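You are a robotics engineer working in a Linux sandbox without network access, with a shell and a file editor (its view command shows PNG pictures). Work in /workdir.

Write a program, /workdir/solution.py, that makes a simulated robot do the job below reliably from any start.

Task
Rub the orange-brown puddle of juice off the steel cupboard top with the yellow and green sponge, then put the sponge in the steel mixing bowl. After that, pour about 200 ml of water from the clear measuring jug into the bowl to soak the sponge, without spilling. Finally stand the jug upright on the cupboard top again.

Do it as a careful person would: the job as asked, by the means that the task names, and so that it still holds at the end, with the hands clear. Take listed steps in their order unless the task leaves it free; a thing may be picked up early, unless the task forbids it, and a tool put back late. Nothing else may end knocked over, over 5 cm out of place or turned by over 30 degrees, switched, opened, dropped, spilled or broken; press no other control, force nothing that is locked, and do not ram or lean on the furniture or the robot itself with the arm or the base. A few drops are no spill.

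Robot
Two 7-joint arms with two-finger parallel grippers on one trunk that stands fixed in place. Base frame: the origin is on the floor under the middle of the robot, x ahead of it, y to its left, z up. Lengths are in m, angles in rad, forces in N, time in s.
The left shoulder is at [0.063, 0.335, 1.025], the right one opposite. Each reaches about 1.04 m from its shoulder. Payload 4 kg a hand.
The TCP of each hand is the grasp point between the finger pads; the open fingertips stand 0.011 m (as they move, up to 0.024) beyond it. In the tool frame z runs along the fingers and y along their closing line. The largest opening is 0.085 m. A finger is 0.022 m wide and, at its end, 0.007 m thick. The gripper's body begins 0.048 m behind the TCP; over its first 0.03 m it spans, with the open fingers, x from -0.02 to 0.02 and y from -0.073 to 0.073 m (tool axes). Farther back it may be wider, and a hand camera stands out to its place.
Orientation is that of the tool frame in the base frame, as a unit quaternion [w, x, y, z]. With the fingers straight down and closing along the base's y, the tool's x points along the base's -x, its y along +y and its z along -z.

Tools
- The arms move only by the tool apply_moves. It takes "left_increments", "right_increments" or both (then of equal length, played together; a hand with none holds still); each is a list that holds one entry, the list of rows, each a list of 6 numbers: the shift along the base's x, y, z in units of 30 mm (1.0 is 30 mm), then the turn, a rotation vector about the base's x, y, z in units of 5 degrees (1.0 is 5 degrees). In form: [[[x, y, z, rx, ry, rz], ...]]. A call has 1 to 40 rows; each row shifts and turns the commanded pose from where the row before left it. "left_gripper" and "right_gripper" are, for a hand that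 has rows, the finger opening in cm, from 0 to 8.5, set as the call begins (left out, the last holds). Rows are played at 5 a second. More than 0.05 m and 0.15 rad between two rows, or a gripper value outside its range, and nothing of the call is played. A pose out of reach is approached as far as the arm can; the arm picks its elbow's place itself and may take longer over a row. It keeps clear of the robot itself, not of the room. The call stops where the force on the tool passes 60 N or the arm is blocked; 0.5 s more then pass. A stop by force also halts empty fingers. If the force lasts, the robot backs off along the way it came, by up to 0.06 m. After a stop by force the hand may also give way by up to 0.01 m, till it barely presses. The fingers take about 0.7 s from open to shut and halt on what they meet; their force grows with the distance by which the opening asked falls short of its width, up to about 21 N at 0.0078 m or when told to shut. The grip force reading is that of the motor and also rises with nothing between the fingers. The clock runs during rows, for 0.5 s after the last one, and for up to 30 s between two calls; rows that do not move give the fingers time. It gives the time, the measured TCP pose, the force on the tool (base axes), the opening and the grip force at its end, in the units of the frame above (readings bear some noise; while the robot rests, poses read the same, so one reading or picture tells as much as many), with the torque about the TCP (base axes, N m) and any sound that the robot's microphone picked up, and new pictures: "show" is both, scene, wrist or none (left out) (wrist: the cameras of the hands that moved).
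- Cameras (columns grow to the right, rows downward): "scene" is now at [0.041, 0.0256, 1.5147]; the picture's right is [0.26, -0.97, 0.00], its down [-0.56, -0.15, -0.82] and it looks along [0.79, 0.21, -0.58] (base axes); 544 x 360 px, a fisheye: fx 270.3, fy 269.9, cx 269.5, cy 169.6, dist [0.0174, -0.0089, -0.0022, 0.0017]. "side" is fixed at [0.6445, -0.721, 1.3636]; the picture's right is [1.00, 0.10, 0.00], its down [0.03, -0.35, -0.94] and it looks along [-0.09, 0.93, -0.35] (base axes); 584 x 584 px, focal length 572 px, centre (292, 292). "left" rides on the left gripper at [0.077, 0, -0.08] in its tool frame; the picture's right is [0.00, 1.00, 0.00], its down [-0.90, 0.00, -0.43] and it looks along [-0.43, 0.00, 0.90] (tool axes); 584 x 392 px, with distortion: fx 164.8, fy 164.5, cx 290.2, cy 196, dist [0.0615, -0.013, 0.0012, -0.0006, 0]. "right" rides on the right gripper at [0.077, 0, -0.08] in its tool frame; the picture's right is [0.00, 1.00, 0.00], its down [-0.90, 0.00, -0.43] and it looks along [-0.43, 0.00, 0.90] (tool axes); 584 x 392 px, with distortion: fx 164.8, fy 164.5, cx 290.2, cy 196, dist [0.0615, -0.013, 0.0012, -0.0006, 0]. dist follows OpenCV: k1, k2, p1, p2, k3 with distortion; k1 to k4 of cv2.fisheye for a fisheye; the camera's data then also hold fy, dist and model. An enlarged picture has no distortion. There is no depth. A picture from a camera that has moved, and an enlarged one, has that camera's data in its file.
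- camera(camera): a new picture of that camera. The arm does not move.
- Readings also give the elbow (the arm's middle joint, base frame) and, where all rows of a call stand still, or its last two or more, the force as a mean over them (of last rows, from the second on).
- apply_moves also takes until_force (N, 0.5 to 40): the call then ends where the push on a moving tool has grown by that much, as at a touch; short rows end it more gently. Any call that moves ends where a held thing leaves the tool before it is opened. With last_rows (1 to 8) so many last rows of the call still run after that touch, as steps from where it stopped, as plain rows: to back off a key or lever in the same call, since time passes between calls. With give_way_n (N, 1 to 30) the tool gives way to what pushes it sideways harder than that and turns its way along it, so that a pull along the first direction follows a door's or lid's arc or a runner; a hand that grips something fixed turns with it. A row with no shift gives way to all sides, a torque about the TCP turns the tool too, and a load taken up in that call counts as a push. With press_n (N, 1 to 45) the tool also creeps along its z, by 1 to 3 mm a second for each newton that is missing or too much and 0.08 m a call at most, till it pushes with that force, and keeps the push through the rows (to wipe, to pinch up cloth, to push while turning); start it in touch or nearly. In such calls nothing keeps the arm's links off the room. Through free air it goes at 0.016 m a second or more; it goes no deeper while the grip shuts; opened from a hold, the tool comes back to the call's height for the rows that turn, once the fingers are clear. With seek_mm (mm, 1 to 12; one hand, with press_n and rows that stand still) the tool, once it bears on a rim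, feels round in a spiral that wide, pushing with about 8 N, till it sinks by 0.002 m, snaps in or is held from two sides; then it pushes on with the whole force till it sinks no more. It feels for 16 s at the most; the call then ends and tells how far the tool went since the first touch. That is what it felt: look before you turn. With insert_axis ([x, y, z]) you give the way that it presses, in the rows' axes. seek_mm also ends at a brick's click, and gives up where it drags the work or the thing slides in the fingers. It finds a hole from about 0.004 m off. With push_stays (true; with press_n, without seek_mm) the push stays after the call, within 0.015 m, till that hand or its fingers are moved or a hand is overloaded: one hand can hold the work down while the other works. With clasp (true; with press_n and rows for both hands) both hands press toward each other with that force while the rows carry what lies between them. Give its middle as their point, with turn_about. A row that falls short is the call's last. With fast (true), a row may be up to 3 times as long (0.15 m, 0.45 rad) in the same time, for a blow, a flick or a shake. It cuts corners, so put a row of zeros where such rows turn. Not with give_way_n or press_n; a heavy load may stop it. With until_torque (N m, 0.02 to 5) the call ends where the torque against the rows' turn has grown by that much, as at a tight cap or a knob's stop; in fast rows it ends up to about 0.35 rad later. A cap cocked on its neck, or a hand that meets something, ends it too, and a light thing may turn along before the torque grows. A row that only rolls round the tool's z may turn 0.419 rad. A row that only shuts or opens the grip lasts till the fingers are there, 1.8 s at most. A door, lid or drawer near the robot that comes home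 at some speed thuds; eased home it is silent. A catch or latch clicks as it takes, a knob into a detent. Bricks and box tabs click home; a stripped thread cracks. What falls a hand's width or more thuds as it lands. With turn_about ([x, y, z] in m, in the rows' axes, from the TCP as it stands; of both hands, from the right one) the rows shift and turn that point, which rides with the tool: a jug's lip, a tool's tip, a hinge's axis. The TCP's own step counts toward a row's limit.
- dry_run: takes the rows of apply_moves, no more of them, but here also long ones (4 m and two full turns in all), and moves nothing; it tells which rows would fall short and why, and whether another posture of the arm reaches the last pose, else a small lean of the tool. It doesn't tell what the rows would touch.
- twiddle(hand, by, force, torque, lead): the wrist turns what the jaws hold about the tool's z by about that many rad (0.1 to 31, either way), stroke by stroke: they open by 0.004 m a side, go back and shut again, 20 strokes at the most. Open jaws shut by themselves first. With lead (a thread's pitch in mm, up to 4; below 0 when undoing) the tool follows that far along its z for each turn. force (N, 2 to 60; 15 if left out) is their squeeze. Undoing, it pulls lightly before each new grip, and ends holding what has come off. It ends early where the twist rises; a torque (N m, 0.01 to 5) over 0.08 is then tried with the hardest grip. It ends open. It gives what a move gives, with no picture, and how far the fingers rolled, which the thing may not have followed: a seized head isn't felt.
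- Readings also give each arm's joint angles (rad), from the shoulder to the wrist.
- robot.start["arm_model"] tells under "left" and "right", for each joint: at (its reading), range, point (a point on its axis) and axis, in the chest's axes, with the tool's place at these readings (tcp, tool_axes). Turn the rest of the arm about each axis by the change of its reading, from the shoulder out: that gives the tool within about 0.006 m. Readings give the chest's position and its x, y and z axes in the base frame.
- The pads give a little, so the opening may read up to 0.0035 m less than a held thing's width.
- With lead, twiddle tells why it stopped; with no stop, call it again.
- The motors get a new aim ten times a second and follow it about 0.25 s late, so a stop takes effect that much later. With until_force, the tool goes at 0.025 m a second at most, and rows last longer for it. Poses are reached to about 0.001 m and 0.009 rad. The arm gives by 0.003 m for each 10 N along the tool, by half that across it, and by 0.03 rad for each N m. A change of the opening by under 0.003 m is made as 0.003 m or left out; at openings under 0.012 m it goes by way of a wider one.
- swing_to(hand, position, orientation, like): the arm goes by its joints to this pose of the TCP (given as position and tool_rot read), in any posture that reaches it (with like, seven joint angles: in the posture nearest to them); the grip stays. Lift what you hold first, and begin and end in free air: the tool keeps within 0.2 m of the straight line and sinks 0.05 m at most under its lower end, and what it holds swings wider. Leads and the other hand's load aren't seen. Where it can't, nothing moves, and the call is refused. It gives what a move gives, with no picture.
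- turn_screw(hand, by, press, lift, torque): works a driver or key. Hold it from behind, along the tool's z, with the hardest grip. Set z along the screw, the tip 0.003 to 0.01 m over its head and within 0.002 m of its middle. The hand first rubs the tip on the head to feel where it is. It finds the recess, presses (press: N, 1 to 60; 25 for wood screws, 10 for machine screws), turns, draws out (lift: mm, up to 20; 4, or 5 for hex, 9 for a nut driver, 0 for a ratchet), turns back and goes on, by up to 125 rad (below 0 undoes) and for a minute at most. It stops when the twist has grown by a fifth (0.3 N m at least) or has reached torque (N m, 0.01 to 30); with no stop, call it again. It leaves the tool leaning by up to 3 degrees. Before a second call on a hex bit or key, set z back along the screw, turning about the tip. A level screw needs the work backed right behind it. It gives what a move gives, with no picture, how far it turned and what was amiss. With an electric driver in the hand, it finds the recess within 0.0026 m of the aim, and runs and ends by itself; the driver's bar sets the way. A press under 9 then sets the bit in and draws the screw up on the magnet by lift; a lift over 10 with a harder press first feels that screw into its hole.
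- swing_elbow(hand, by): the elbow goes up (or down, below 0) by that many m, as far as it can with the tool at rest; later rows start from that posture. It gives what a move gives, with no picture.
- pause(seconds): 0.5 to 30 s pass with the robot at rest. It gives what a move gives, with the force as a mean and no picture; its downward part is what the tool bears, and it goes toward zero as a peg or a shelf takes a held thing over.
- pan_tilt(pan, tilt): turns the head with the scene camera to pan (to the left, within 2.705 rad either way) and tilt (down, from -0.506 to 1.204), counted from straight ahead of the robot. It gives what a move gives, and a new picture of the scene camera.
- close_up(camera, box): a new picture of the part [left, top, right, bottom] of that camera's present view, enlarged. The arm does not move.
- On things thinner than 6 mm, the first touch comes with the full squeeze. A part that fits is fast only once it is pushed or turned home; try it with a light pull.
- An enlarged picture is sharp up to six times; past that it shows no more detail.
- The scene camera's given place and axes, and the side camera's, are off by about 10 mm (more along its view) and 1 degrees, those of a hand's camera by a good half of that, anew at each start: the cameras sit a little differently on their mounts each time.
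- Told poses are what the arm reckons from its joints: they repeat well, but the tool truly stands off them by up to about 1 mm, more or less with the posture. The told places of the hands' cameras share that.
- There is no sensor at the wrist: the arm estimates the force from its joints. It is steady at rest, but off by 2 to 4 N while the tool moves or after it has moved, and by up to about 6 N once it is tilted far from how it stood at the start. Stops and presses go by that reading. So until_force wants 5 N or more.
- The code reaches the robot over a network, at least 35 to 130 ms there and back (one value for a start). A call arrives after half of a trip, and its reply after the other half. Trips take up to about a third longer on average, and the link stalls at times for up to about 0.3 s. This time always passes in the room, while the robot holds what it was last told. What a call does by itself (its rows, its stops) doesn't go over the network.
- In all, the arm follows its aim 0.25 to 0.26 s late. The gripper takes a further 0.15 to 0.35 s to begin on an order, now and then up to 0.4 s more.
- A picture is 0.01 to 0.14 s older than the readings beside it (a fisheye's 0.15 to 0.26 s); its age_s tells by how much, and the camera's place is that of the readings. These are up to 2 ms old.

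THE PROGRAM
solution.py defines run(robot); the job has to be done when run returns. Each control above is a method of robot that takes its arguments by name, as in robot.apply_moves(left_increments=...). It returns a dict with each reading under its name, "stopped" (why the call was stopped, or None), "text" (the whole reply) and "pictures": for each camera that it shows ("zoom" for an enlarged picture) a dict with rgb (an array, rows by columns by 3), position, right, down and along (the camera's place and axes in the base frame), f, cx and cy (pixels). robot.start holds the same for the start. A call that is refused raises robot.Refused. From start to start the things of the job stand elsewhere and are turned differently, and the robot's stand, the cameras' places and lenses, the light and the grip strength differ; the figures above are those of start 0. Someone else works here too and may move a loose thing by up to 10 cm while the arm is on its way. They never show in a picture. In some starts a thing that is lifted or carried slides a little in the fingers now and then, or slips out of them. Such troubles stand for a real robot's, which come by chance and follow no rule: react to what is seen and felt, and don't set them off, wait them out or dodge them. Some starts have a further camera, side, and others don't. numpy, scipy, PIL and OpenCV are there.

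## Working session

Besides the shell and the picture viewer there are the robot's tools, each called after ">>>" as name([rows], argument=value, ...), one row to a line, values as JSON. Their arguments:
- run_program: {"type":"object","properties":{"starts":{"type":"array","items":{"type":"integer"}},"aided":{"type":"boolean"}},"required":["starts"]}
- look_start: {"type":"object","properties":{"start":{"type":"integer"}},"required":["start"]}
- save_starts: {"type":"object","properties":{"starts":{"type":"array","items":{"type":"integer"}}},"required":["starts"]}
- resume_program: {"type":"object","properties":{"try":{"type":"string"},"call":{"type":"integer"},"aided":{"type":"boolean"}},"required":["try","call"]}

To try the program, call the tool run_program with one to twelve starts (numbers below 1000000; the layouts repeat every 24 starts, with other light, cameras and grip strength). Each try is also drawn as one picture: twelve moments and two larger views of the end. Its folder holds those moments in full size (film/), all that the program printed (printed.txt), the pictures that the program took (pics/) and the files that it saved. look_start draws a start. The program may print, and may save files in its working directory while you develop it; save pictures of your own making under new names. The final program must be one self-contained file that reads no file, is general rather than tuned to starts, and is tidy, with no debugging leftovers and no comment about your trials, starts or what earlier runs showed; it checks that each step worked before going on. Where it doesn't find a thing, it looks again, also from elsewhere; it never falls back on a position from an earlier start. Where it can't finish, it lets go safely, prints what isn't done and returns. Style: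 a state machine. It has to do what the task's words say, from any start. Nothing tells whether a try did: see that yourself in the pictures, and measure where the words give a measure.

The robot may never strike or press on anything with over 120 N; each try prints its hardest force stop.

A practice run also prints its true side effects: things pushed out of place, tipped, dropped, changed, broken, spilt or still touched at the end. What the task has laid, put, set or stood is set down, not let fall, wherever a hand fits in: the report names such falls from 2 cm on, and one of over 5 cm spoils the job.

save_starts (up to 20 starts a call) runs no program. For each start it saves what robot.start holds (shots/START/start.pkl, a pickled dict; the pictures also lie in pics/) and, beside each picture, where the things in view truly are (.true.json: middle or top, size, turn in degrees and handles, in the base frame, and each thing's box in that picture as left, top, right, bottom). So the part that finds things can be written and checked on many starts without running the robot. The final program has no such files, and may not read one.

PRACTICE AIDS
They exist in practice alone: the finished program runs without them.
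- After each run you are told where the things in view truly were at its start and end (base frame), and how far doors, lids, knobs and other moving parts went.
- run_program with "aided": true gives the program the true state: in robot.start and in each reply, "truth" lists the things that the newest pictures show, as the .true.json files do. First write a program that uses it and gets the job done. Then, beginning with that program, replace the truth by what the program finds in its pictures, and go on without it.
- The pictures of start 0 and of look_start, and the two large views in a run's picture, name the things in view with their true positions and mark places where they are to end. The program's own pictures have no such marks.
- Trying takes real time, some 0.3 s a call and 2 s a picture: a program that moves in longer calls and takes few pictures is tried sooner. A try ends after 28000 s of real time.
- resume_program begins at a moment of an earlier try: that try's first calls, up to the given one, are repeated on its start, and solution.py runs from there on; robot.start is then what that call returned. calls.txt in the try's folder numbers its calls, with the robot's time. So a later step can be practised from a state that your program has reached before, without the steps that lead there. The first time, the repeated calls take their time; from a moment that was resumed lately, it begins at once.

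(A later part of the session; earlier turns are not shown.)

```bash
cd /workdir; cat src/b_vision2.py src/c_planning.py
```

```text
def jug_candidates(view, top):
    """Places where the top looks faintly blue-green over a jug's width, the likeliest first."""
    red, yellow = tints(view, top)
    glassy = np.where((red > -0.13) & (np.abs(yellow) < 0.035), np.clip(-red, -0.03, 0.04), -0.02)
    glassy = cv2.GaussianBlur(glassy.astype(np.float32), (0, 0), 1.0)
    places = places_on_top(top, 0.008)
    toward = unit((view.pose.p - places) * [1, 1, 0])[:, None]

    def tint(body):
        pixels = view.project(places[:, None] + toward * body[:, :1] + np.cross(UP, toward) * body[:, 1:2]
                              + UP * body[:, 2:])
        return view.sample(glassy, pixels) * view.sees(pixels)

    inside = tint(grid([-0.03, 0.03], [-0.035, 0, 0.035], [0.005, 0.03, 0.055]))
    outside = tint(np.vstack([grid([0], [-0.075, 0.075], [0.005, 0.035, 0.065]), grid([0.07], [-0.02, 0.02], [0])]))
    scores, found = inside.mean(1) - 0.7 * np.maximum(outside, 0).mean(1), []
    while len(found) < 3 and scores.max() > 0.005:
        found.append(places[scores.argmax()])
        scores[np.linalg.norm(places - found[-1], axis=1) < 0.1] = 0
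    return found


def with_tangents(curves):
    return np.vstack(curves), np.vstack([unit(np.gradient(curve, axis=0)) for curve in curves])


def jug_body_lines(eye):
    """The foot and the two sides as they show from `eye`, all in the jug's frame."""
    graze = np.arccos(min(np.polyval(JUG_OUTSIDE, eye[2]) / np.hypot(eye[0], eye[1]), 1))
    near = heading(bearing(eye) + 0.9 * np.linspace(-graze, graze, 24))
    heights = np.linspace(0.012, 0.11, 20)[:, None]
    return [near * 0.0513, near * 0.0518 + UP * 0.0068] \
        + [heading(bearing(eye) + side) * np.polyval(JUG_OUTSIDE, heights) + UP * heights for side in (-graze, graze)]


def jug_turning_lines(eye):
    """The rim with its spout and the handle's two outlines: what changes as the jug turns."""
    angles = np.linspace(-np.pi, np.pi, 96, endpoint=False)
    spout = np.cos(np.minimum(np.abs(angles) / SPOUT_HALF_ANGLE, 1) * np.pi / 2) ** 2.6
    rim = heading(angles) * (JUG_RIM_R + (JUG_LIP[0] - JUG_RIM_R) * spout)[:, None] + UP * JUG_H
    along = with_tangents([HANDLE_LINE])[1]
    outward = np.cross(along, eye - HANDLE_LINE)
    wide, thin = HANDLE_HALF_WIDTH * np.array([0, 1, 0]), HANDLE_HALF_THICKNESS * np.cross(along, [0, 1, 0])
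    a, b = (outward @ wide)[:, None], (outward * thin).sum(1)[:, None]
    return [rim] + [HANDLE_LINE + side * (a * wide + b * thin) / np.hypot(a, b) for side in (-1, 1)]


def water_support(lines, centres, levels):
    ring = circle(1, 0, 72)
    radii = np.polyval(JUG_INSIDE, levels)[:, None, None]
    return lines.support(centres[:, None] + ring * radii, np.cross(UP, ring))


class Jug:
    """The jug's pose, the water's height on its axis, and how well each was seen (0 to 1)."""

    def __init__(self, pose, level, fit=0.0, water_fit=0.0):
        self.pose, self.level, self.fit, self.water_fit = pose, level, fit, water_fit
        self.upright = standing(pose.p, pose.yaw)


def fit_jug(view, guess, any_yaw=False):
    """Fits the jug's lines to the view, starting from a guess of its pose, or of its place alone."""
    shift, rise, tilt, spin = (0.012, 0.004, DEG, np.inf) if any_yaw else (0.01, 0.002, DEG / 2, 6 * DEG)
    pose, level, middle = guess, None, UP * JUG_H / 2
    pixel = view.pixel_size(guess.apply(middle))
    for blur in (max(shift / 2.5, 0.002), 0.0016, 0.0006):
        lines = Lines(view, max(blur / pixel, 1.0))
        if any_yaw and level is not None:
            turned = [pose * Pose([0, 0, 0], turn(UP * yaw)) for yaw in around(0, np.pi, 2 * DEG)]
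            pose, any_yaw = max(turned, key=lambda p: jug_turn_support(lines, p)), False
        eye = pose.inverse().apply(view.pose.p)
        turning = [circle(JUG_RIM_R, JUG_H, 96)] if any_yaw else jug_turning_lines(eye)
        points, tangents = with_tangents(jug_body_lines(eye) + turning)
        levels = np.arange(0.012, 0.125, 0.0005)
        level = levels[water_support(lines, pose.apply(UP * levels[:, None]), levels).sum(1).argmax()]

        def placed(tries):
            R = turn(tries[:, 3:6]) @ pose.R
            return pose.apply(middle) + tries[:, :3] - R @ middle, R

        def score(tries):
            p, R = placed(tries)
            solid = lines.support(points @ R.transpose(0, 2, 1) + p[:, None], tangents @ R.transpose(0, 2, 1))
            water = water_support(lines, p + R[:, :, 2] * tries[:, 6:], tries[:, 6])
            strain = ((p[:, 2] - guess.p[2]) / rise) ** 2 + (((R - guess.R) / [spin, np.inf, tilt]) ** 2).sum((1, 2))
            return np.hstack([solid, water]).mean(1) - 0.006 * strain

        lean = min(tilt, 10 * blur)
        spread = [2.5 * blur, 2.5 * blur, min(rise, 2 * blur), lean, lean, 0 if any_yaw else 12 * blur, 2 * blur]
        best, _ = climb(score, [0, 0, 0, 0, 0, 0, level], spread, 16, 140)
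        pose, level = Pose(*(part[0] for part in placed(best[None]))), best[6]

    def seen_share(where):
        return max(view.sees(view.project(where)).mean(), 0.4)

    outline, surface = pose.apply(points), pose.apply(UP * level)
    fit = lines.support(outline, tangents @ pose.R.T).mean() / seen_share(outline)
    water_fit = water_support(lines, surface[None], np.array([level])).mean()
    return Jug(pose, level, fit, water_fit / seen_share(surface + circle(0.052, 0, 36)))


def jug_turn_support(lines, pose):
    points, tangents = with_tangents(jug_turning_lines(pose.inverse().apply(lines.view.pose.p)))
    return lines.support(pose.apply(points), tangents @ pose.R.T).sum()


def water_volume(level):
    """What the upright jug holds up to that height."""
    slope, radius = JUG_INSIDE
    return 1e6 * np.pi * ((radius + slope * level) ** 3 - (radius + slope * JUG_FLOOR) ** 3) / (3 * slope)


def hand_camera_fix(view, tool):
    """How a hand camera truly sits, by where the edges of the open fingers' pads show. None if unclear."""
    to_camera = view.told.inverse() * tool
    points, tangents = with_tangents([to_camera.apply(np.linspace(start, end, 10) * [1, side, 1] / 1000)
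                                      for start, end in PAD_EDGES for side in (-1, 1)])

    def support(lines):
        def score(tries):
            back = turn(tries[:, 3:]) @ view.told.R.T
            fit = lines.support((points - tries[:, None, :3]) @ back + view.pose.p, tangents @ back).mean(1)
            return fit - 0.002 * ((tries[:, 3:] / (0.5 * DEG)) ** 2).sum(1)
        return score

    across, along = around(0, 0.0135, 0.0015), around(0, 0.024, 0.003)
    rough = best_of(support(Lines(view, 2.0, 6.0)), grid(across, across, along, [0], [0], [0]))
    best, fit = climb(support(Lines(view, 0.7, 6.0)), rough, [0.0007, 0.0007, 0.0015, 0.004, 0.004, 0.006], 20)
    return Pose(best[:3], turn(best[3:])) if fit > 0.55 else None


def head_camera_fix(place, sights):
    """How the head's camera truly sits, by views in which one spot near `place` seemed to lie here and there."""
    def misfit(x):
        fix, spot = Pose(x[:3], turn(x[3:6])), place + [x[6], x[7], 0]
        errors = [unit((view.told * fix).inverse().apply(spot)) - unit(view.pose.inverse().apply(seen))
                  for view, seen in sights]
        return np.append(np.ravel(errors) / 0.0015, x / [0.01, 0.01, 0.02, DEG, DEG, DEG, 0.05, 0.05])

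    best = least_squares(misfit, np.zeros(8), x_scale=0.01, loss="soft_l1").x
    return Pose(best[:3], turn(best[3:6]))


# ------------------------------------------------------------------ the arms' shape and motion

JOINT_COMFORT = np.array([1.0, 0.5, 1.5, 0.6, 1.0, 0.3, 1.0])      # liked distance from the joints' ends
ARM_KG = np.array([2.0, 2.0, 1.0])          # the arm's own mass, taken to sit at the elbow, the wrist and the tool
SHOULDER_EASY, SHOULDER_MOST = 32.0, 34.0   # in N m; with more the shoulder's motor stalls


@functools.lru_cache(maxsize=64)
def hand_spheres(opening):
    """Spheres (x, y, z, radius) that cover a hand and its wrist, in the tool frame."""
    half, tip = opening / 2, 0.024 - 0.013 * (opening / 0.085) ** 2
    spheres = [(0, 0, -0.085, 0.038), (0, 0, -0.120, 0.045), (0, 0, -0.160, 0.047),
               (0, 0, -0.210, 0.047), (0, 0, -0.260, 0.047), (0, 0, -0.310, 0.055),
               (0.088, 0, -0.092, 0.024), (-0.046, 0, -0.084, 0.021), (-0.046, 0, -0.106, 0.021)]
    for side in (-1, 1):
        spheres += [(0.062, side * 0.025, -0.160, 0.026),
                    (0, side * (0.040 + 0.3 * half), tip - 0.072, 0.014),
                    (0, side * (0.052 + 0.2 * half), -0.073, 0.013),
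                    (0, side * (0.004 + 0.7 * half), -0.040, 0.017)]
        for x in (-0.006, 0.006):
            spheres += [(x, side * (half + 0.004), tip - 0.005, 0.005),
                        (x, side * (half + 0.005), tip - 0.018, 0.006),
                        (x, side * (half + 0.007), tip - 0.032, 0.007),
                        (x, side * (half + 0.024), tip - 0.051, 0.008)]
    return np.array(spheres, float)


class Arm:
    """One arm's kinematics. The methods work on many postures (rows of Q) at once."""

    def __init__(self, start, name):
        self.name, model = name, start["arm_model"][name]
        chest = Pose(start["chest position"], np.array(start["chest axes"], float).T)
        self.low, self.high = np.array(model["range"], float).T
        self._take(chest.apply(model["point"]), unit(model["axis"]) @ chest.R.T,
                   chest * Pose(model["tcp"], np.array(model["tool_axes"], float).T))
        p, R, points, axes = self.forward(-np.array([model["at"]], float))
        self._take(points[0], axes[0], Pose(p[0], R[0]))          # now counted from all joints at 0
        self.shoulder = at_height(self.points[0], self.points[1, 2])
        self.upper, self.fore, self.hand = np.diff([*self.points[[1, 3, 5], 2], self.tool.p[2]])
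        self.sign = np.sign(self.axes[:, 1] + self.axes[:, 2])

    def _take(self, points, axes, tool):
        self.points, self.axes, self.tool = points, axes, Pose(tool.p, turn(turn_of(tool.R)))
        self._cross = np.cross(np.eye(3), axes[:, None, :])
        self._cross2 = self._cross @ self._cross

    def forward(self, Q):
        """Tool places and axes, and the joints' places and axes."""
        R, t = np.broadcast_to(np.eye(3), (len(Q), 3, 3)), np.zeros((len(Q), 3))
        points, axes = [], []
        for i, angle in enumerate(Q.T[:, :, None, None]):
            points.append(R @ self.points[i] + t)
            axes.append(R @ self.axes[i])
            R = R @ (np.eye(3) + np.sin(angle) * self._cross[i] + (1 - np.cos(angle)) * self._cross2[i])
            t = points[-1] - R @ self.points[i]
        return R @ self.tool.p + t, R @ self.tool.R, np.stack(points, 1), np.stack(axes, 1)

    def tool_at(self, q):
        p, R, _, _ = self.forward(np.array([q], float))
        return Pose(p[0], R[0])

    def follow(self, Q, p, R, rounds=3):
        """The postures nearest to Q that put the tool at p, R, and what is left of the error."""
        for i in range(rounds + 1):
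            now_p, now_R, points, axes = self.forward(Q)
            error = np.hstack([p - now_p, 0.3 * turn_of(R @ now_R.transpose(0, 2, 1))])
            if i < rounds:
                Jt = np.concatenate([np.cross(axes, now_p[:, None] - points), 0.3 * axes], 2)
                step = (Jt @ np.linalg.solve(Jt.transpose(0, 2, 1) @ Jt + 2e-4 * np.eye(6), error[..., None]))[..., 0]
                step *= np.minimum(1, 0.4 / np.maximum(np.abs(step).max(1, keepdims=True), 1e-9))
                Q = np.clip(Q + step, self.low, self.high)
        return Q, np.linalg.norm(error, axis=1)

    def elbow_up(self, p, R, flip):
        """Postures for tool poses with the elbow on top; flip picks the wrist's other solution."""
        wrist = p - self.hand * R[:, :, 2] - self.shoulder
        a, b = self.upper, self.fore
        d = np.clip(np.linalg.norm(wrist, axis=1), 0.15, a + b - 0.002)
        q4 = np.pi - np.arccos((a * a + b * b - d * d) / (2 * a * b))
        q2 = np.arccos(unit(wrist)[:, 2]) - np.arccos((a * a + d * d - b * b) / (2 * a * d))
        forearm = Rotation.from_euler("ZY", np.column_stack([bearing(wrist), q2 + q4])).as_matrix()
        M = forearm.transpose(0, 2, 1) @ R @ self.tool.R.T
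        q5 = wrap(np.arctan2(M[:, 1, 2], M[:, 0, 2]) + np.pi * flip)
        q6 = np.arccos(np.clip(M[:, 2, 2], -1, 1)) * (1 - 2 * flip)
        q7 = wrap(np.arctan2(M[:, 2, 1], -M[:, 2, 0]) + np.pi * flip)
        Q = np.column_stack([bearing(wrist), q2, 0 * q2, q4, q5, q6, q7]) * self.sign
        return np.clip(Q, self.low, self.high)

    def in_reach(self, pose):
        """The pose, drawn level toward the shoulder if the arm would have to be straight for it."""
        wrist = pose.back(self.hand).p - self.shoulder
        most = np.sqrt(max((self.upper + self.fore - 0.012) ** 2 - wrist[2] ** 2, 0))
        return pose.shifted(-max(np.hypot(*wrist[:2]) - most, 0) * unit(wrist * [1, 1, 0]))

    def swivel(self, Q):
        """How far the elbow is swung out sideways: 0 on top, 1 level with the arm."""
        return np.abs(self.forward(Q)[3][:, 3, 2])

    def shoulder_torque(self, Q, load, kg):
        """What the second joint bears, with a load of that mass at those places."""
        p, _, points, axes = self.forward(Q)
        levers = np.stack([points[:, 3], points[:, 5], p, load], 1) - points[:, [1]]
        return 9.81 * np.abs((np.cross(levers, UP) * axes[:, [1]]).sum(-1) @ np.append(ARM_KG, kg))

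    def spheres(self, Q, carried, count=4):
        """Centres and radii of spheres that cover the links and `carried` (tool frame)."""
        p, R, points, _ = self.forward(Q)
        share = np.linspace(0, 1, count, endpoint=False)[None, :, None]
        links = [points[:, [i]] * (1 - share) + points[:, [i + 2]] * share for i in (1, 3)]
        centres = np.concatenate([carried[:, :3] @ R.transpose(0, 2, 1) + p[:, None], *links], 1)
        return centres, np.concatenate([carried[:, 3], np.full(2 * count, 0.055)])


def distance_to_line(r, z, line):
    """Distance of points (r, z) from a polyline."""
    best = np.inf
    for (r0, z0), (dr, dz) in zip(line[:-1], np.diff(line, axis=0)):
        share = np.clip(((r - r0) * dr + (z - z0) * dz) / (dr * dr + dz * dz), 0, 1)
        best = np.minimum(best, np.hypot(r - r0 - share * dr, z - z0 - share * dz))
    return best


def distance_to_post(points, place, radius, top):
    side = np.hypot(points[..., 0] - place[0], points[..., 1] - place[1]) - radius
    above = points[..., 2] - top
    return np.hypot(np.maximum(side, 0), np.maximum(above, 0)) + np.minimum(np.maximum(side, above), 0)


class World:
    """What is known to stand where."""

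    def __init__(self):
        self.top = None         # pose: the middle of the top's front edge, x toward the wall
        self.bowl = None        # place
        self.jug = None         # pose
        self.posts = []         # other tall things: place, radius, top
        self.bare = []          # places where a thing can be put down

    def clearance(self, centres, radii, ignore=()):
        """For each set of spheres, its least distance from everything not ignored."""
        gaps = [distance_to_post(centres, (0, 0), 0.07, 1.6)]
        gaps += [distance_to_post(centres, *post) for post in self.posts]
        if "top" not in ignore:
            gaps.append(centres[..., 2] - TOP_Z + 0.01)
        if self.top is not None:
            local = (centres - self.top.p) @ self.top.R
            gaps += [TOP_DEPTH + 0.02 - local[..., 0], TOP_LENGTH / 2 + 0.05 + local[..., 1]]     # the corner's walls
        if self.bowl is not None and "bowl" not in ignore:
            r = np.linalg.norm(centres[..., :2] - self.bowl[:2], axis=-1)
            wall = BOWL_WALL[3:] if "bowl floor" in ignore else BOWL_WALL
            gaps.append(distance_to_line(r, centres[..., 2] - TOP_Z, wall))
        if self.jug is not None and "jug" not in ignore:
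            local = (centres - self.jug.p) @ self.jug.R
            body = np.polyval(JUG_OUTSIDE, np.clip(local[..., 2], 0, JUG_H)) + 0.001
            gaps += [distance_to_post(local, (0, 0), body, JUG_H), distance_to_post(local, (-0.085, 0), 0.018, JUG_H),
                     np.linalg.norm(local - (JUG_LIP - [0.015, 0, 0.012]), axis=-1) - 0.02]      # handle and spout
        return (np.minimum.reduce(gaps) - radii).min(-1)


class Leg:
    """A straight piece of a route: where it ends and what the hand is like on it."""

    def __init__(self, pose, opening, load=None, ignore=(), steps=3, kg=0.0):
        self.pose, self.opening, self.load, self.ignore, self.steps, self.kg = pose, opening, load, ignore, steps, kg

    def spheres(self):
        hand = hand_spheres(self.opening)
        return hand if self.load is None else np.vstack([hand, self.load])


class Plan:
    """A route that an arm can follow from the posture q: where each leg ends, and how awkward it all is."""

    def __init__(self, hand, postures, poses, cost, **facts):
        self.hand, self.poses, self.cost = hand, poses, cost
        self.q, self.postures, self.end = postures[0], postures[1:], postures[-1]
        self.__dict__.update(facts)


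def rate_routes(arm, world, options, q=None):
    """Plans for those options that the arm can follow, the best first.

    An option is (legs, cost, facts); all have legs of like kinds. With q, the routes begin
    at that posture, else at their first leg's pose in whichever posture suits them.
    """
    if not options:
        return []
    places = np.array([[leg.pose.p for leg in legs] for legs, _, _ in options])
    axes = np.array([[leg.pose.R for leg in legs] for legs, _, _ in options])
    wrists = np.linalg.norm(places - arm.hand * axes[..., 2] - arm.shoulder, axis=-1)
    which = np.flatnonzero(wrists.max(1) < arm.upper + arm.fore - 0.004)
    if not len(which):
        return []
    if q is None:
        flip, which = np.repeat([0, 1], len(which)), np.tile(which, 2)
        p, R = places[which, 0], axes[which, 0]
        Q, _ = arm.follow(arm.elbow_up(p, R, flip), p, R, 6)
    else:
        Q = np.tile(q, (len(which), 1))
        p, R, _, _ = arm.forward(Q)
    postures = Q[:, None]
    cost = np.zeros((5, len(which)))        # the worst so far for joints, elbow, clearance, speed and torque
    for i, kind in enumerate(options[0][0]):
        loads = np.array([options[k][0][i].spheres() for k in which])
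        shift = places[which, i] - p
        spin = turn_of(axes[which, i] @ R.transpose(0, 2, 1))
        good = np.ones(len(which), bool)
        for share in np.linspace(0, 1, kind.steps + 1)[1:]:
            now_p, now_R, before = p + share * shift, turn(share * spin) @ R, Q
            Q, error = arm.follow(Q, now_p, now_R)
            centres, radii = arm.spheres(Q, loads[0])
            centres[:, :loads.shape[1]] = loads[..., :3] @ now_R.transpose(0, 2, 1) + now_p[:, None]
            gap = world.clearance(centres, radii, kind.ignore)
            slack = np.minimum(Q - arm.low, arm.high - Q)
            hurry = np.abs(Q - before).max(1) / (0.1 + (np.linalg.norm(spin, axis=1)
                                                        + 4 * np.linalg.norm(shift, axis=1)) / kind.steps)
            torque = np.zeros(len(Q))
            if kind.kg:
                load = centres[:, loads.shape[1] - len(kind.load):loads.shape[1]]
                torque = arm.shoulder_torque(Q, load.mean(1), kind.kg)
            good &= (error < 0.003) & (gap > 0.004) & (slack.min(1) > 0.02) & (torque < SHOULDER_MOST)
            cost = np.maximum(cost, [(np.maximum(1 - slack / JOINT_COMFORT, 0) ** 2).sum(1) * 3, 2 * arm.swivel(Q) ** 2,
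                                     np.maximum(1 - gap / 0.035, 0) ** 2 * 3, np.maximum(hurry - 1.2, 0),
                                     0.4 * np.maximum(torque - SHOULDER_EASY, 0)])
        p, R = places[which, i][good], axes[which, i][good]
        postures = np.concatenate([postures, Q[:, None]], 1)[good]
        which, Q, cost = which[good], Q[good], cost[:, good]
        if not len(which):
            return []
    plans = [Plan(arm.name, way, [leg.pose for leg in options[k][0]], c + options[k][1], **options[k][2])
             for k, way, c in zip(which, postures, cost.sum(0))]
    return sorted(plans, key=lambda plan: plan.cost)
```

```bash
cd /workdir; cat src/c_routes.py
```

```text
# ------------------------------------------------------------------ routes for the sponge and the jug
# A `hold` is the tool's pose in the frame of the thing that it holds.

OPEN, ON_SPONGE, AT_RIM, SHUT = 0.085, 0.031, 0.032, 0.0
AT_HANDLE, SNUG = 0.028, 0.018      # only the snug fingers go deep enough without brushing the jug's wall
OVER_ALL = 0.165                    # a load's foot so high over the top clears the bowl and the jug
SPONGE_BULGE = 0.008                # squeezed, the sponge reaches so much farther from the hand
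SPONGE_BULK = np.column_stack([grid([-0.027, 0.027], [-0.012, 0.012], [0.02]), np.full(4, 0.02)])
JUG_BULK = np.column_stack([np.vstack([circle(0.034, 0.018, 8), circle(0.038, 0.07, 8), circle(0.042, 0.126, 8),
                                       [[0.055, 0, 0.128], [-0.085, 0, 0.12], [-0.082, 0, 0.045]]]), np.full(27, 0.02)])
YAWS = np.arange(0, 360, 15) * DEG
AWKWARD, RELAY_COST = 3.0, 4.0      # costs over which it pays to turn the jug first, or to change hands
JUG_KG = 0.8                        # well filled
SLANT = 22 * DEG                    # carried upright, a full jug pries the fingers apart; tipped so far it doesn't
HANDLE_GRIPS = ((22 * DEG, 0.104, 0.002, 0.0),      # pitch, height on the handle, how far short of it, cost
                (30 * DEG, 0.101, 0.004, 0.15),
                (37 * DEG, 0.098, 0.007, 0.9))
BRIM = JUG_LIP + 0.012 * UP         # the water runs out till its surface, drawn on, passes through this point


def load_of(bulk, hold):
    """A held thing's spheres in the tool frame."""
    return np.column_stack([hold.inverse().apply(bulk[:, :3]), bulk[:, 3]])


def jug_leg(pose, hold, steps):
    """A leg on which the jug is carried by its handle."""
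    return Leg(pose, 0.01, load_of(JUG_BULK, hold), ["jug", "top"], steps, JUG_KG)


def raised(pose, hold, height):
    """The tool's pose moved up or down till the held thing's foot is at that height over the top."""
    return pose.shifted(UP * (TOP_Z + height - (pose * hold.inverse()).p[2]))


def tipped(jug, tilt):
    """The standing jug's pose when tipped over the front edge of its foot."""
    edge = np.array([JUG_OUTSIDE[1], 0, 0])
    return jug * Pose(edge, turn([0, tilt, 0])) * Pose(-edge)


class Planner:
    """Makes routes and rates them. Where q is given they begin at that posture, else at any."""

    def __init__(self, arms, world):
        self.arms, self.world = arms, world
        self.whim, self.dice = 0.0, np.random.default_rng(0)       # how much chance adds to the costs
        self.slant = SLANT                                          # how far the jug is tipped on its way

    def rate(self, hand, options, q, turning=0.25):
        options = [(legs, cost + self.whim * self.dice.random(), facts) for legs, cost, facts in options]
        if q is not None:
            here = self.arms[hand].tool_at(q)
            options = [(legs, cost + turning * max(here.angle_to(leg.pose) for leg in legs[:2]), facts)
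                       for legs, cost, facts in options]
        return rate_routes(self.arms[hand], self.world, options, q)

    def outward(self, hand, point):
        return unit((point - self.arms[hand].shoulder) * [1, 1, 0])

    def hidden_share(self, hand, q, carried, points, by_bowl=False):
        """The share of the points that the arm, in the posture q, (or the bowl) hides from the head."""
        centres, radii = self.arms[hand].spheres(q[None], carried, 8)
        offsets = np.vstack([centres[0], self.world.bowl + UP * 0.06]) - HEAD
        reach = np.sqrt((offsets ** 2).sum(1) - np.append(radii + 0.01, 0.1 * by_bowl) ** 2)
        along = unit(points - HEAD) @ offsets.T
        return ((along > reach) & (along < np.linalg.norm(points - HEAD, axis=1)[:, None] + 0.05)).any(1).mean()

    def withdraw(self, hand, q, opening):
        """Legs: back along the fingers, then up and toward the shoulder."""
        here, options = self.arms[hand].tool_at(q), []
        for back, pull in itertools.product((0.07, 0.11, 0.0), (0.0, 0.06, 0.12)):
            free = here.back(back)
            high = at_height(free.p - pull * self.outward(hand, free.p), max(free.p[2], TOP_Z + 0.24))
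            options.append(([Leg(free, opening, ignore=["jug", "top", "bowl floor"], steps=1),
                             Leg(Pose(high, here.R), opening, steps=5)], 10 * abs(back - 0.07) + 2 * pull, {}))
        return self.rate(hand, options, q)

    def overlook(self, point):
        """Plans of either hand to hold its camera high over a point."""
        plans = []
        for hand in HANDS:
            options = []
            for swerve, pitch, short in itertools.product(around(0, 60, 30) * DEG, (75 * DEG, 60 * DEG), (0.06, 0.14)):
                azimuth = bearing(self.outward(hand, point)) + swerve
                pose = Pose(at_height(point - short * heading(azimuth), TOP_Z + 0.26), aim(azimuth, pitch))
                options.append(([Leg(pose, OPEN, steps=1)], 2 * short - pitch + 0.2 * abs(swerve), {}))
            plans += self.rate(hand, options, None)
        return plans

    def pick_sponge(self, hand, sponge, q=None):
        """Legs: a look from high up, just over the sponge, around it, lifted."""
        options = []
        for flip, lean, roll, skew in itertools.product((0, np.pi), around(0, 30, 10) * DEG,
                                                        around(0, 5, 5) * DEG, around(0, 12, 12) * DEG):
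            pinch = UP * max(0.027, sponge.size[2] - 0.035)
            hold = Pose(pinch + UP * SPONGE_BULGE, aim(0, np.pi / 2 - lean))
            lying = standing(sponge.pose.p, sponge.pose.yaw + flip + skew)
            grasp = lying * Pose(pinch, turn([roll, 0, 0]) @ hold.R)
            if grasp.R[:, 2] @ self.outward(hand, grasp.p) < -0.05:
                continue
            near = grasp.back(0.03 + sponge.size[2])
            legs = [Leg(near.shifted(UP * 0.15 - 0.08 * self.outward(hand, grasp.p)), OPEN, steps=2),
                    Leg(near, OPEN), Leg(grasp, OPEN, ignore=["top"], steps=1),
                    Leg(grasp.shifted(UP * 0.04), ON_SPONGE, load_of(SPONGE_BULK, hold), ["top"], 1)]
            options.append((legs, 0.8 * abs(lean) + 6 * abs(roll) + 2.5 * abs(skew), dict(hold=hold)))
        return self.rate(hand, options, q, 3.0)

    def carry(self, hand, q, hold, load, goal, height):
        """Legs that lift a load to a height and bring it over the tool's goal."""
        arm = self.arms[hand]
        return [Leg(arm.in_reach(raised(arm.tool_at(q), hold, height)), ON_SPONGE, load, ["top", "bowl floor"], 2),
                Leg(arm.in_reach(raised(goal, hold, height)), ON_SPONGE, load, ["top"], 8)]

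    def wipe(self, hand, q, hold, length, juice):
        """Legs: up, over the juice, down, then the corners of what the lanes cover."""
        load, options = load_of(SPONGE_BULK, hold), []
        for yaw, height, overshoot in itertools.product(YAWS, (0.04, OVER_ALL), (0.028, 0.018, 0.008)):
            axes = standing([0, 0], yaw)
            local = axes.inverse().apply(juice)
            middle, half = (local.max(0) + local.min(0)) / 2, np.ptp(local, axis=0) / 2
            side, end = max(half[0] + overshoot - length / 2, 0.005), half[1] + overshoot

            def at(u, v):
                return axes * Pose([middle[0] + u, middle[1] + v, 0]) * hold

            lanes = np.linspace(-side, side, int(np.ceil(2 * side / (length / 3))) + 1)
            strokes = [at(u, v) for u in lanes for v in (-end, end, -end)]
            corners = [at(-side, -end), at(-side, end), at(side, end), at(side, -end)]
            legs = self.carry(hand, q, hold, load, strokes[0], height) \
                + [Leg(corner, ON_SPONGE, load, ["top"], 2) for corner in corners]
            legs.append(Leg(strokes[-1].shifted(UP * 0.04), ON_SPONGE, load, ["top"], 1))
            options.append((legs, 3 * height + 120 * (0.028 - overshoot), dict(strokes=strokes)))
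        return self.rate(hand, options, q)

    def uncover(self, hand, q, hold, point):
        """Legs: up, then aside so that the arm doesn't hide the place around that point from the head."""
        load, options = load_of(SPONGE_BULK, hold), []
        for inward, along, yaw in itertools.product((0.0, 0.1), (-0.3, -0.2, 0.2, 0.3), YAWS):
            goal = standing(point + self.world.top.R @ [inward, along, 0], yaw) * hold
            options.append((self.carry(hand, q, hold, load, goal, OVER_ALL), abs(along), {}))
        plans, place = self.rate(hand, options, q), point + np.vstack([circle(r, 0, 12) for r in (0.04, 0.1, 0.14)])
        for plan in plans:
            plan.cost += 30 * self.hidden_share(hand, plan.end, np.vstack([hand_spheres(ON_SPONGE), load]), place, True)
        return plans

    def put_sponge(self, hand, q, hold, goals, height):
        """Legs: up, over the goal, down, opened, out again. A goal is the sponge's pose and its cost."""
        load, options = load_of(SPONGE_BULK, hold), []
        for goal, cost in goals:
            down = goal * hold
            legs = self.carry(hand, q, hold, load, down, height) \
                + [Leg(down, ON_SPONGE, load, ["top", "bowl floor"]), Leg(down, OPEN, None, ["top", "bowl floor"], 1),
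                   Leg(at_exit(down, self.outward(hand, down.p)), OPEN, None, ["top", "bowl floor"], 4)]
            options.append((legs, cost, dict(goal=goal)))
        return self.rate(hand, options, q)

    def stow(self, hand, q, hold):
        outward, goals = self.outward(hand, self.world.bowl), []
        for yaw, tip, shift in itertools.product(YAWS, (0, 10 * DEG, 20 * DEG), (0, 0.012)):
            place = self.world.bowl + shift * outward + UP * (0.006 + 0.035 * np.sin(tip))
            goals.append((Pose(place, turn(np.cross(outward, UP) * tip) @ turn(UP * yaw)), 2 * tip + 10 * shift))
        return self.put_sponge(hand, q, hold, goals, OVER_ALL)

    def relay(self, hand, q, hold, size):
        """Plans to lay the sponge on the top, where the other hand can bring it to the bowl if that may be."""
        places = [p for p in self.world.bare if level_distance(p, self.world.bowl) > BOWL_R + 0.1
                  and level_distance(p, self.world.jug.p) > JUG_RIM_R + 0.1]
        places.sort(key=lambda p: max(level_distance(p, arm.shoulder) for arm in self.arms.values()))
        goals = [(standing(p, yaw), 0.03 * rank) for rank, p in enumerate(places[:12]) for yaw in YAWS[::2]]
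        plans = (self.put_sponge(hand, q, hold, goals, 0.04) or self.put_sponge(hand, q, hold, goals, OVER_ALL))[:8]
        for plan in plans:
            taken = self.pick_sponge(other(hand), Sponge(plan.goal, size))[:3]
            plan.cost += min([pick.cost + least_cost(self.stow(pick.hand, pick.end, pick.hold))
                              for pick in taken] + [3 * RELAY_COST])
        return plans

    def fetch_sponge(self, hand, sponge, juice, q=None):
        """Plans to pick it up, counting the wiping (if there is juice) and the way to the bowl."""
        plans = self.pick_sponge(hand, sponge, q)[:14 if q is None else 4]
        for plan in plans:
            end = plan.end
            if juice is not None:
                wiping = best_plan(self.wipe(hand, end, plan.hold, sponge.size[0], juice))
                plan.cost += min(wiping.cost, 2 * RELAY_COST) if wiping else 2 * RELAY_COST
                end = wiping.end if wiping else end
            plan.cost += min(least_cost(self.stow(hand, end, plan.hold)), RELAY_COST)
        return plans

    def pouring(self, hold, azimuth, tilt):
        """The tool's pose with the jug tilted toward azimuth, its lip over the bowl and its foot over the rim."""
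        axes = turn(UP * azimuth) @ turn([0, tilt, 0])
        height = BOWL_H + 0.028 + max(JUG_H * np.cos(tilt) - 0.021 * np.sin(tilt), 0.03)
        lip = self.world.bowl - 0.03 * heading(azimuth) + UP * height
        return Pose(lip - axes @ JUG_LIP, axes) * hold

    def pour_legs(self, hold, azimuth):
        return [jug_leg(self.pouring(hold, azimuth, tilt), hold, steps)
                for tilt, steps in ((self.slant, 8), (45 * DEG, 2), (68 * DEG, 2))]

    def lift_jug(self, hand, q, hold):
        """The leg that brings the held jug to the height at which it is carried."""
        height = OVER_ALL + JUG_OUTSIDE[1] * np.sin(self.slant)
        return jug_leg(raised(self.arms[hand].tool_at(q), hold, height), hold, 1)

    def take_handle(self, hand, jug, q=None):
        """Legs: a look from high up, before the handle, at it, around it, tipped, up, over the bowl, tilted."""
        options = []
        for side, (pitch, height, short, cost) in itertools.product((-1, 1), HANDLE_GRIPS):
            hold = Pose([-0.096, 0, height], turn([0, -0.0365, 0]) @ aim(side * np.pi / 2, pitch)).back(short)
            grasp, lifts = jug * hold, []
            way_in = [Leg(grasp.back(0.125).shifted(UP * 0.085), AT_HANDLE, steps=2),
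                      Leg(grasp.back(0.075), AT_HANDLE, ignore=["jug"]),
                      Leg(grasp.back(0.01), AT_HANDLE, ignore=["jug"], steps=1),
                      Leg(grasp, SNUG, ignore=["jug"], steps=1)]
            for slide, pull in itertools.product((0.0, 0.04), (0.0, 0.035, 0.07)):
                shift = -pull * self.outward(hand, grasp.p)
                drawn = (tipped(jug, self.slant) * hold).shifted(shift - slide * jug.R[:, 0])
                legs = way_in + [jug_leg(drawn.shifted(UP * 0.012), hold, 1),
                                 jug_leg(drawn.shifted(UP * OVER_ALL), hold, 3)]
                detour = 3 * slide + 8 * pull
                lifts.append((legs, detour, dict(legs=legs, detour=detour, pull=shift)))
            for lift in self.rate(hand, lifts, q)[:1]:
                options += [(lift.legs + self.pour_legs(hold, azimuth),
                             cost + lift.detour + 0.3 * abs(wrap(azimuth - jug.yaw)), dict(hold=hold, pull=lift.pull))
                            for azimuth in YAWS]
        return self.rate(hand, options, q, 3.0)

    def pour(self, hand, q, hold):
        """Legs: up, over the bowl (which the head should see then), tilted."""
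        up = self.lift_jug(hand, q, hold)
        options = [([up] + self.pour_legs(hold, azimuth), 0, dict(azimuth=azimuth)) for azimuth in YAWS]
        plans = self.rate(hand, options, q, 0.3)
        for plan in plans:
            plan.cost += 1.5 * self.hidden_share(hand, plan.postures[1], hand_spheres(0.01), self.world.bowl + BOWL_RIM)
        return plans

    def stand_jug(self, hand, q, hold, home):
        """Legs: up, over `home` or a bare place near it, down, level out from under the handle's bar, back, up."""
        def options(places, yaws):
            for place, yaw, slide in itertools.product(places, yaws, (0.0, 0.04)):
                goal = standing(place, home.yaw + yaw)
                down = goal * hold
                over = (tipped(goal, self.slant) * hold).shifted(UP * OVER_ALL - slide * goal.R[:, 0])
                out = [down.level_back(0.057), down.back(0.075), down.back(0.125).shifted(UP * 0.085)]
                legs = [up, jug_leg(over, hold, 10), jug_leg(down, hold, 4)] \
                    + [Leg(pose, AT_HANDLE, ignore=["jug"], steps=1) for pose in out]
                yield legs, 6 * level_distance(place, home.p) + 0.5 * abs(yaw) + slide, dict(goal=goal)

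        up = self.lift_jug(hand, q, hold)
        bare = [p for p in self.world.bare if on_top(self.world.top, p, -0.13)]
        bare.sort(key=lambda p: level_distance(p, home.p))
        return self.rate(hand, options([home.p], [0]), q, 0.0) \
            or self.rate(hand, options([home.p] + bare[:200:5], around(0, 80, 20) * DEG), q, 0.0)

    def shift_jug(self, hand, jug, goals, q=None):
        """Legs: a look from high up, over the rim, around it, drawn and turned to a goal, out again."""
        options = []
        for where, side, pitch in itertools.product(np.array([60, 80, 100, 120, 140, 220, 240, 260, 280, 300]) * DEG,
                                                    (-1, 1), (30 * DEG, 38 * DEG, 50 * DEG)):
            depth = 0.040 * np.sin(pitch) - 0.021
            hold = Pose(heading(where) * 0.0585 + UP * (JUG_H - depth), aim(where + side * np.pi / 2, pitch))
            pinch, load = jug * hold, load_of(JUG_BULK, hold)
            legs = [Leg(pinch.back(0.09).shifted(UP * 0.06), AT_RIM, steps=2),
                    Leg(pinch.back(0.02).shifted(UP * 0.04), AT_RIM, ignore=["jug"]),
                    Leg(pinch, AT_RIM, ignore=["jug"], steps=1)]
            if not self.rate(hand, [(legs, 0, {})], q):
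                continue
            for goal, cost in goals:
                way = [standing(goal.p, jug.yaw + yaw) * hold for yaw in np.linspace(0, wrap(goal.yaw - jug.yaw), 9)]
                out = [Leg(way[-1].back(0.02).shifted(UP * 0.04), AT_RIM, ignore=["jug"], steps=1),
                       Leg(way[-1].back(0.09).shifted(UP * 0.06), AT_RIM, ignore=["jug"], steps=1)]
                options.append((legs + [Leg(pose, 0.005, load, ["jug", "top"], 1) for pose in way] + out,
                                cost + 2 * (50 * DEG - pitch), dict(hold=hold, goal=goal)))
        return self.rate(hand, options, q, 3.0)

    def handy_poses(self, jug):
        """Poses near the jug's, each with a cost that tells how far it is from one with a handy handle."""
        goals, present, yaws = [], self.world.jug, np.arange(-180, 180, 20) * DEG
        for pull in (0.02, 0.07, 0.12):
            place, costs = jug.p - pull * self.world.top.R[:, 0], []
            if not on_top(self.world.top, place, -0.13):
                continue
            for yaw in yaws:
                self.world.jug = standing(place, jug.yaw + yaw)
                costs.append([least_cost(self.take_handle(hand, self.world.jug)) for hand in HANDS])
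            between = np.maximum(costs, np.roll(costs, -1, 0)).min(1)       # leaves 10 degrees to spare either way
            for yaw in yaws + 10 * DEG:
                still_to_turn = np.abs(wrap(yaws + 10 * DEG - yaw))
                cost = (between + np.where(still_to_turn > 0.01, 4 + 3 * still_to_turn, 0)).min()
                if np.isfinite(cost) and abs(yaw) < 140 * DEG:
                    goals.append((standing(place, jug.yaw + yaw), cost + 0.6 * abs(yaw) + 6 * pull))
        self.world.jug = present
        return goals


def at_exit(pose, outward):
    """A pose well over this one and nearer to the shoulder."""
    return Pose(at_height(pose.p - 0.03 * outward, TOP_Z + 0.2), pose.R)


def other(hand):
    return HANDS[hand == HANDS[0]]


def least_cost(plans):
    return min((plan.cost for plan in plans), default=np.inf)


def best_plan(plans):
    return min(plans, key=lambda plan: plan.cost, default=None)


def brim_tilt(volume):
    """The tilt at which the jug holds just so much water."""
    z = np.linspace(JUG_FLOOR, JUG_H, 140)
    radius = np.polyval(JUG_INSIDE, z)

    def held(tilt):
        u = np.clip((BRIM[0] - (BRIM[2] - z) / np.tan(tilt)) / radius, -1, 1)
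        return 1e6 * np.mean(radius ** 2 * (np.arccos(u) - u * np.sqrt(1 - u * u))) * (JUG_H - JUG_FLOOR)

    return brentq(lambda tilt: held(tilt) - np.clip(volume, 20, 1100), 1 * DEG, 89 * DEG)
```

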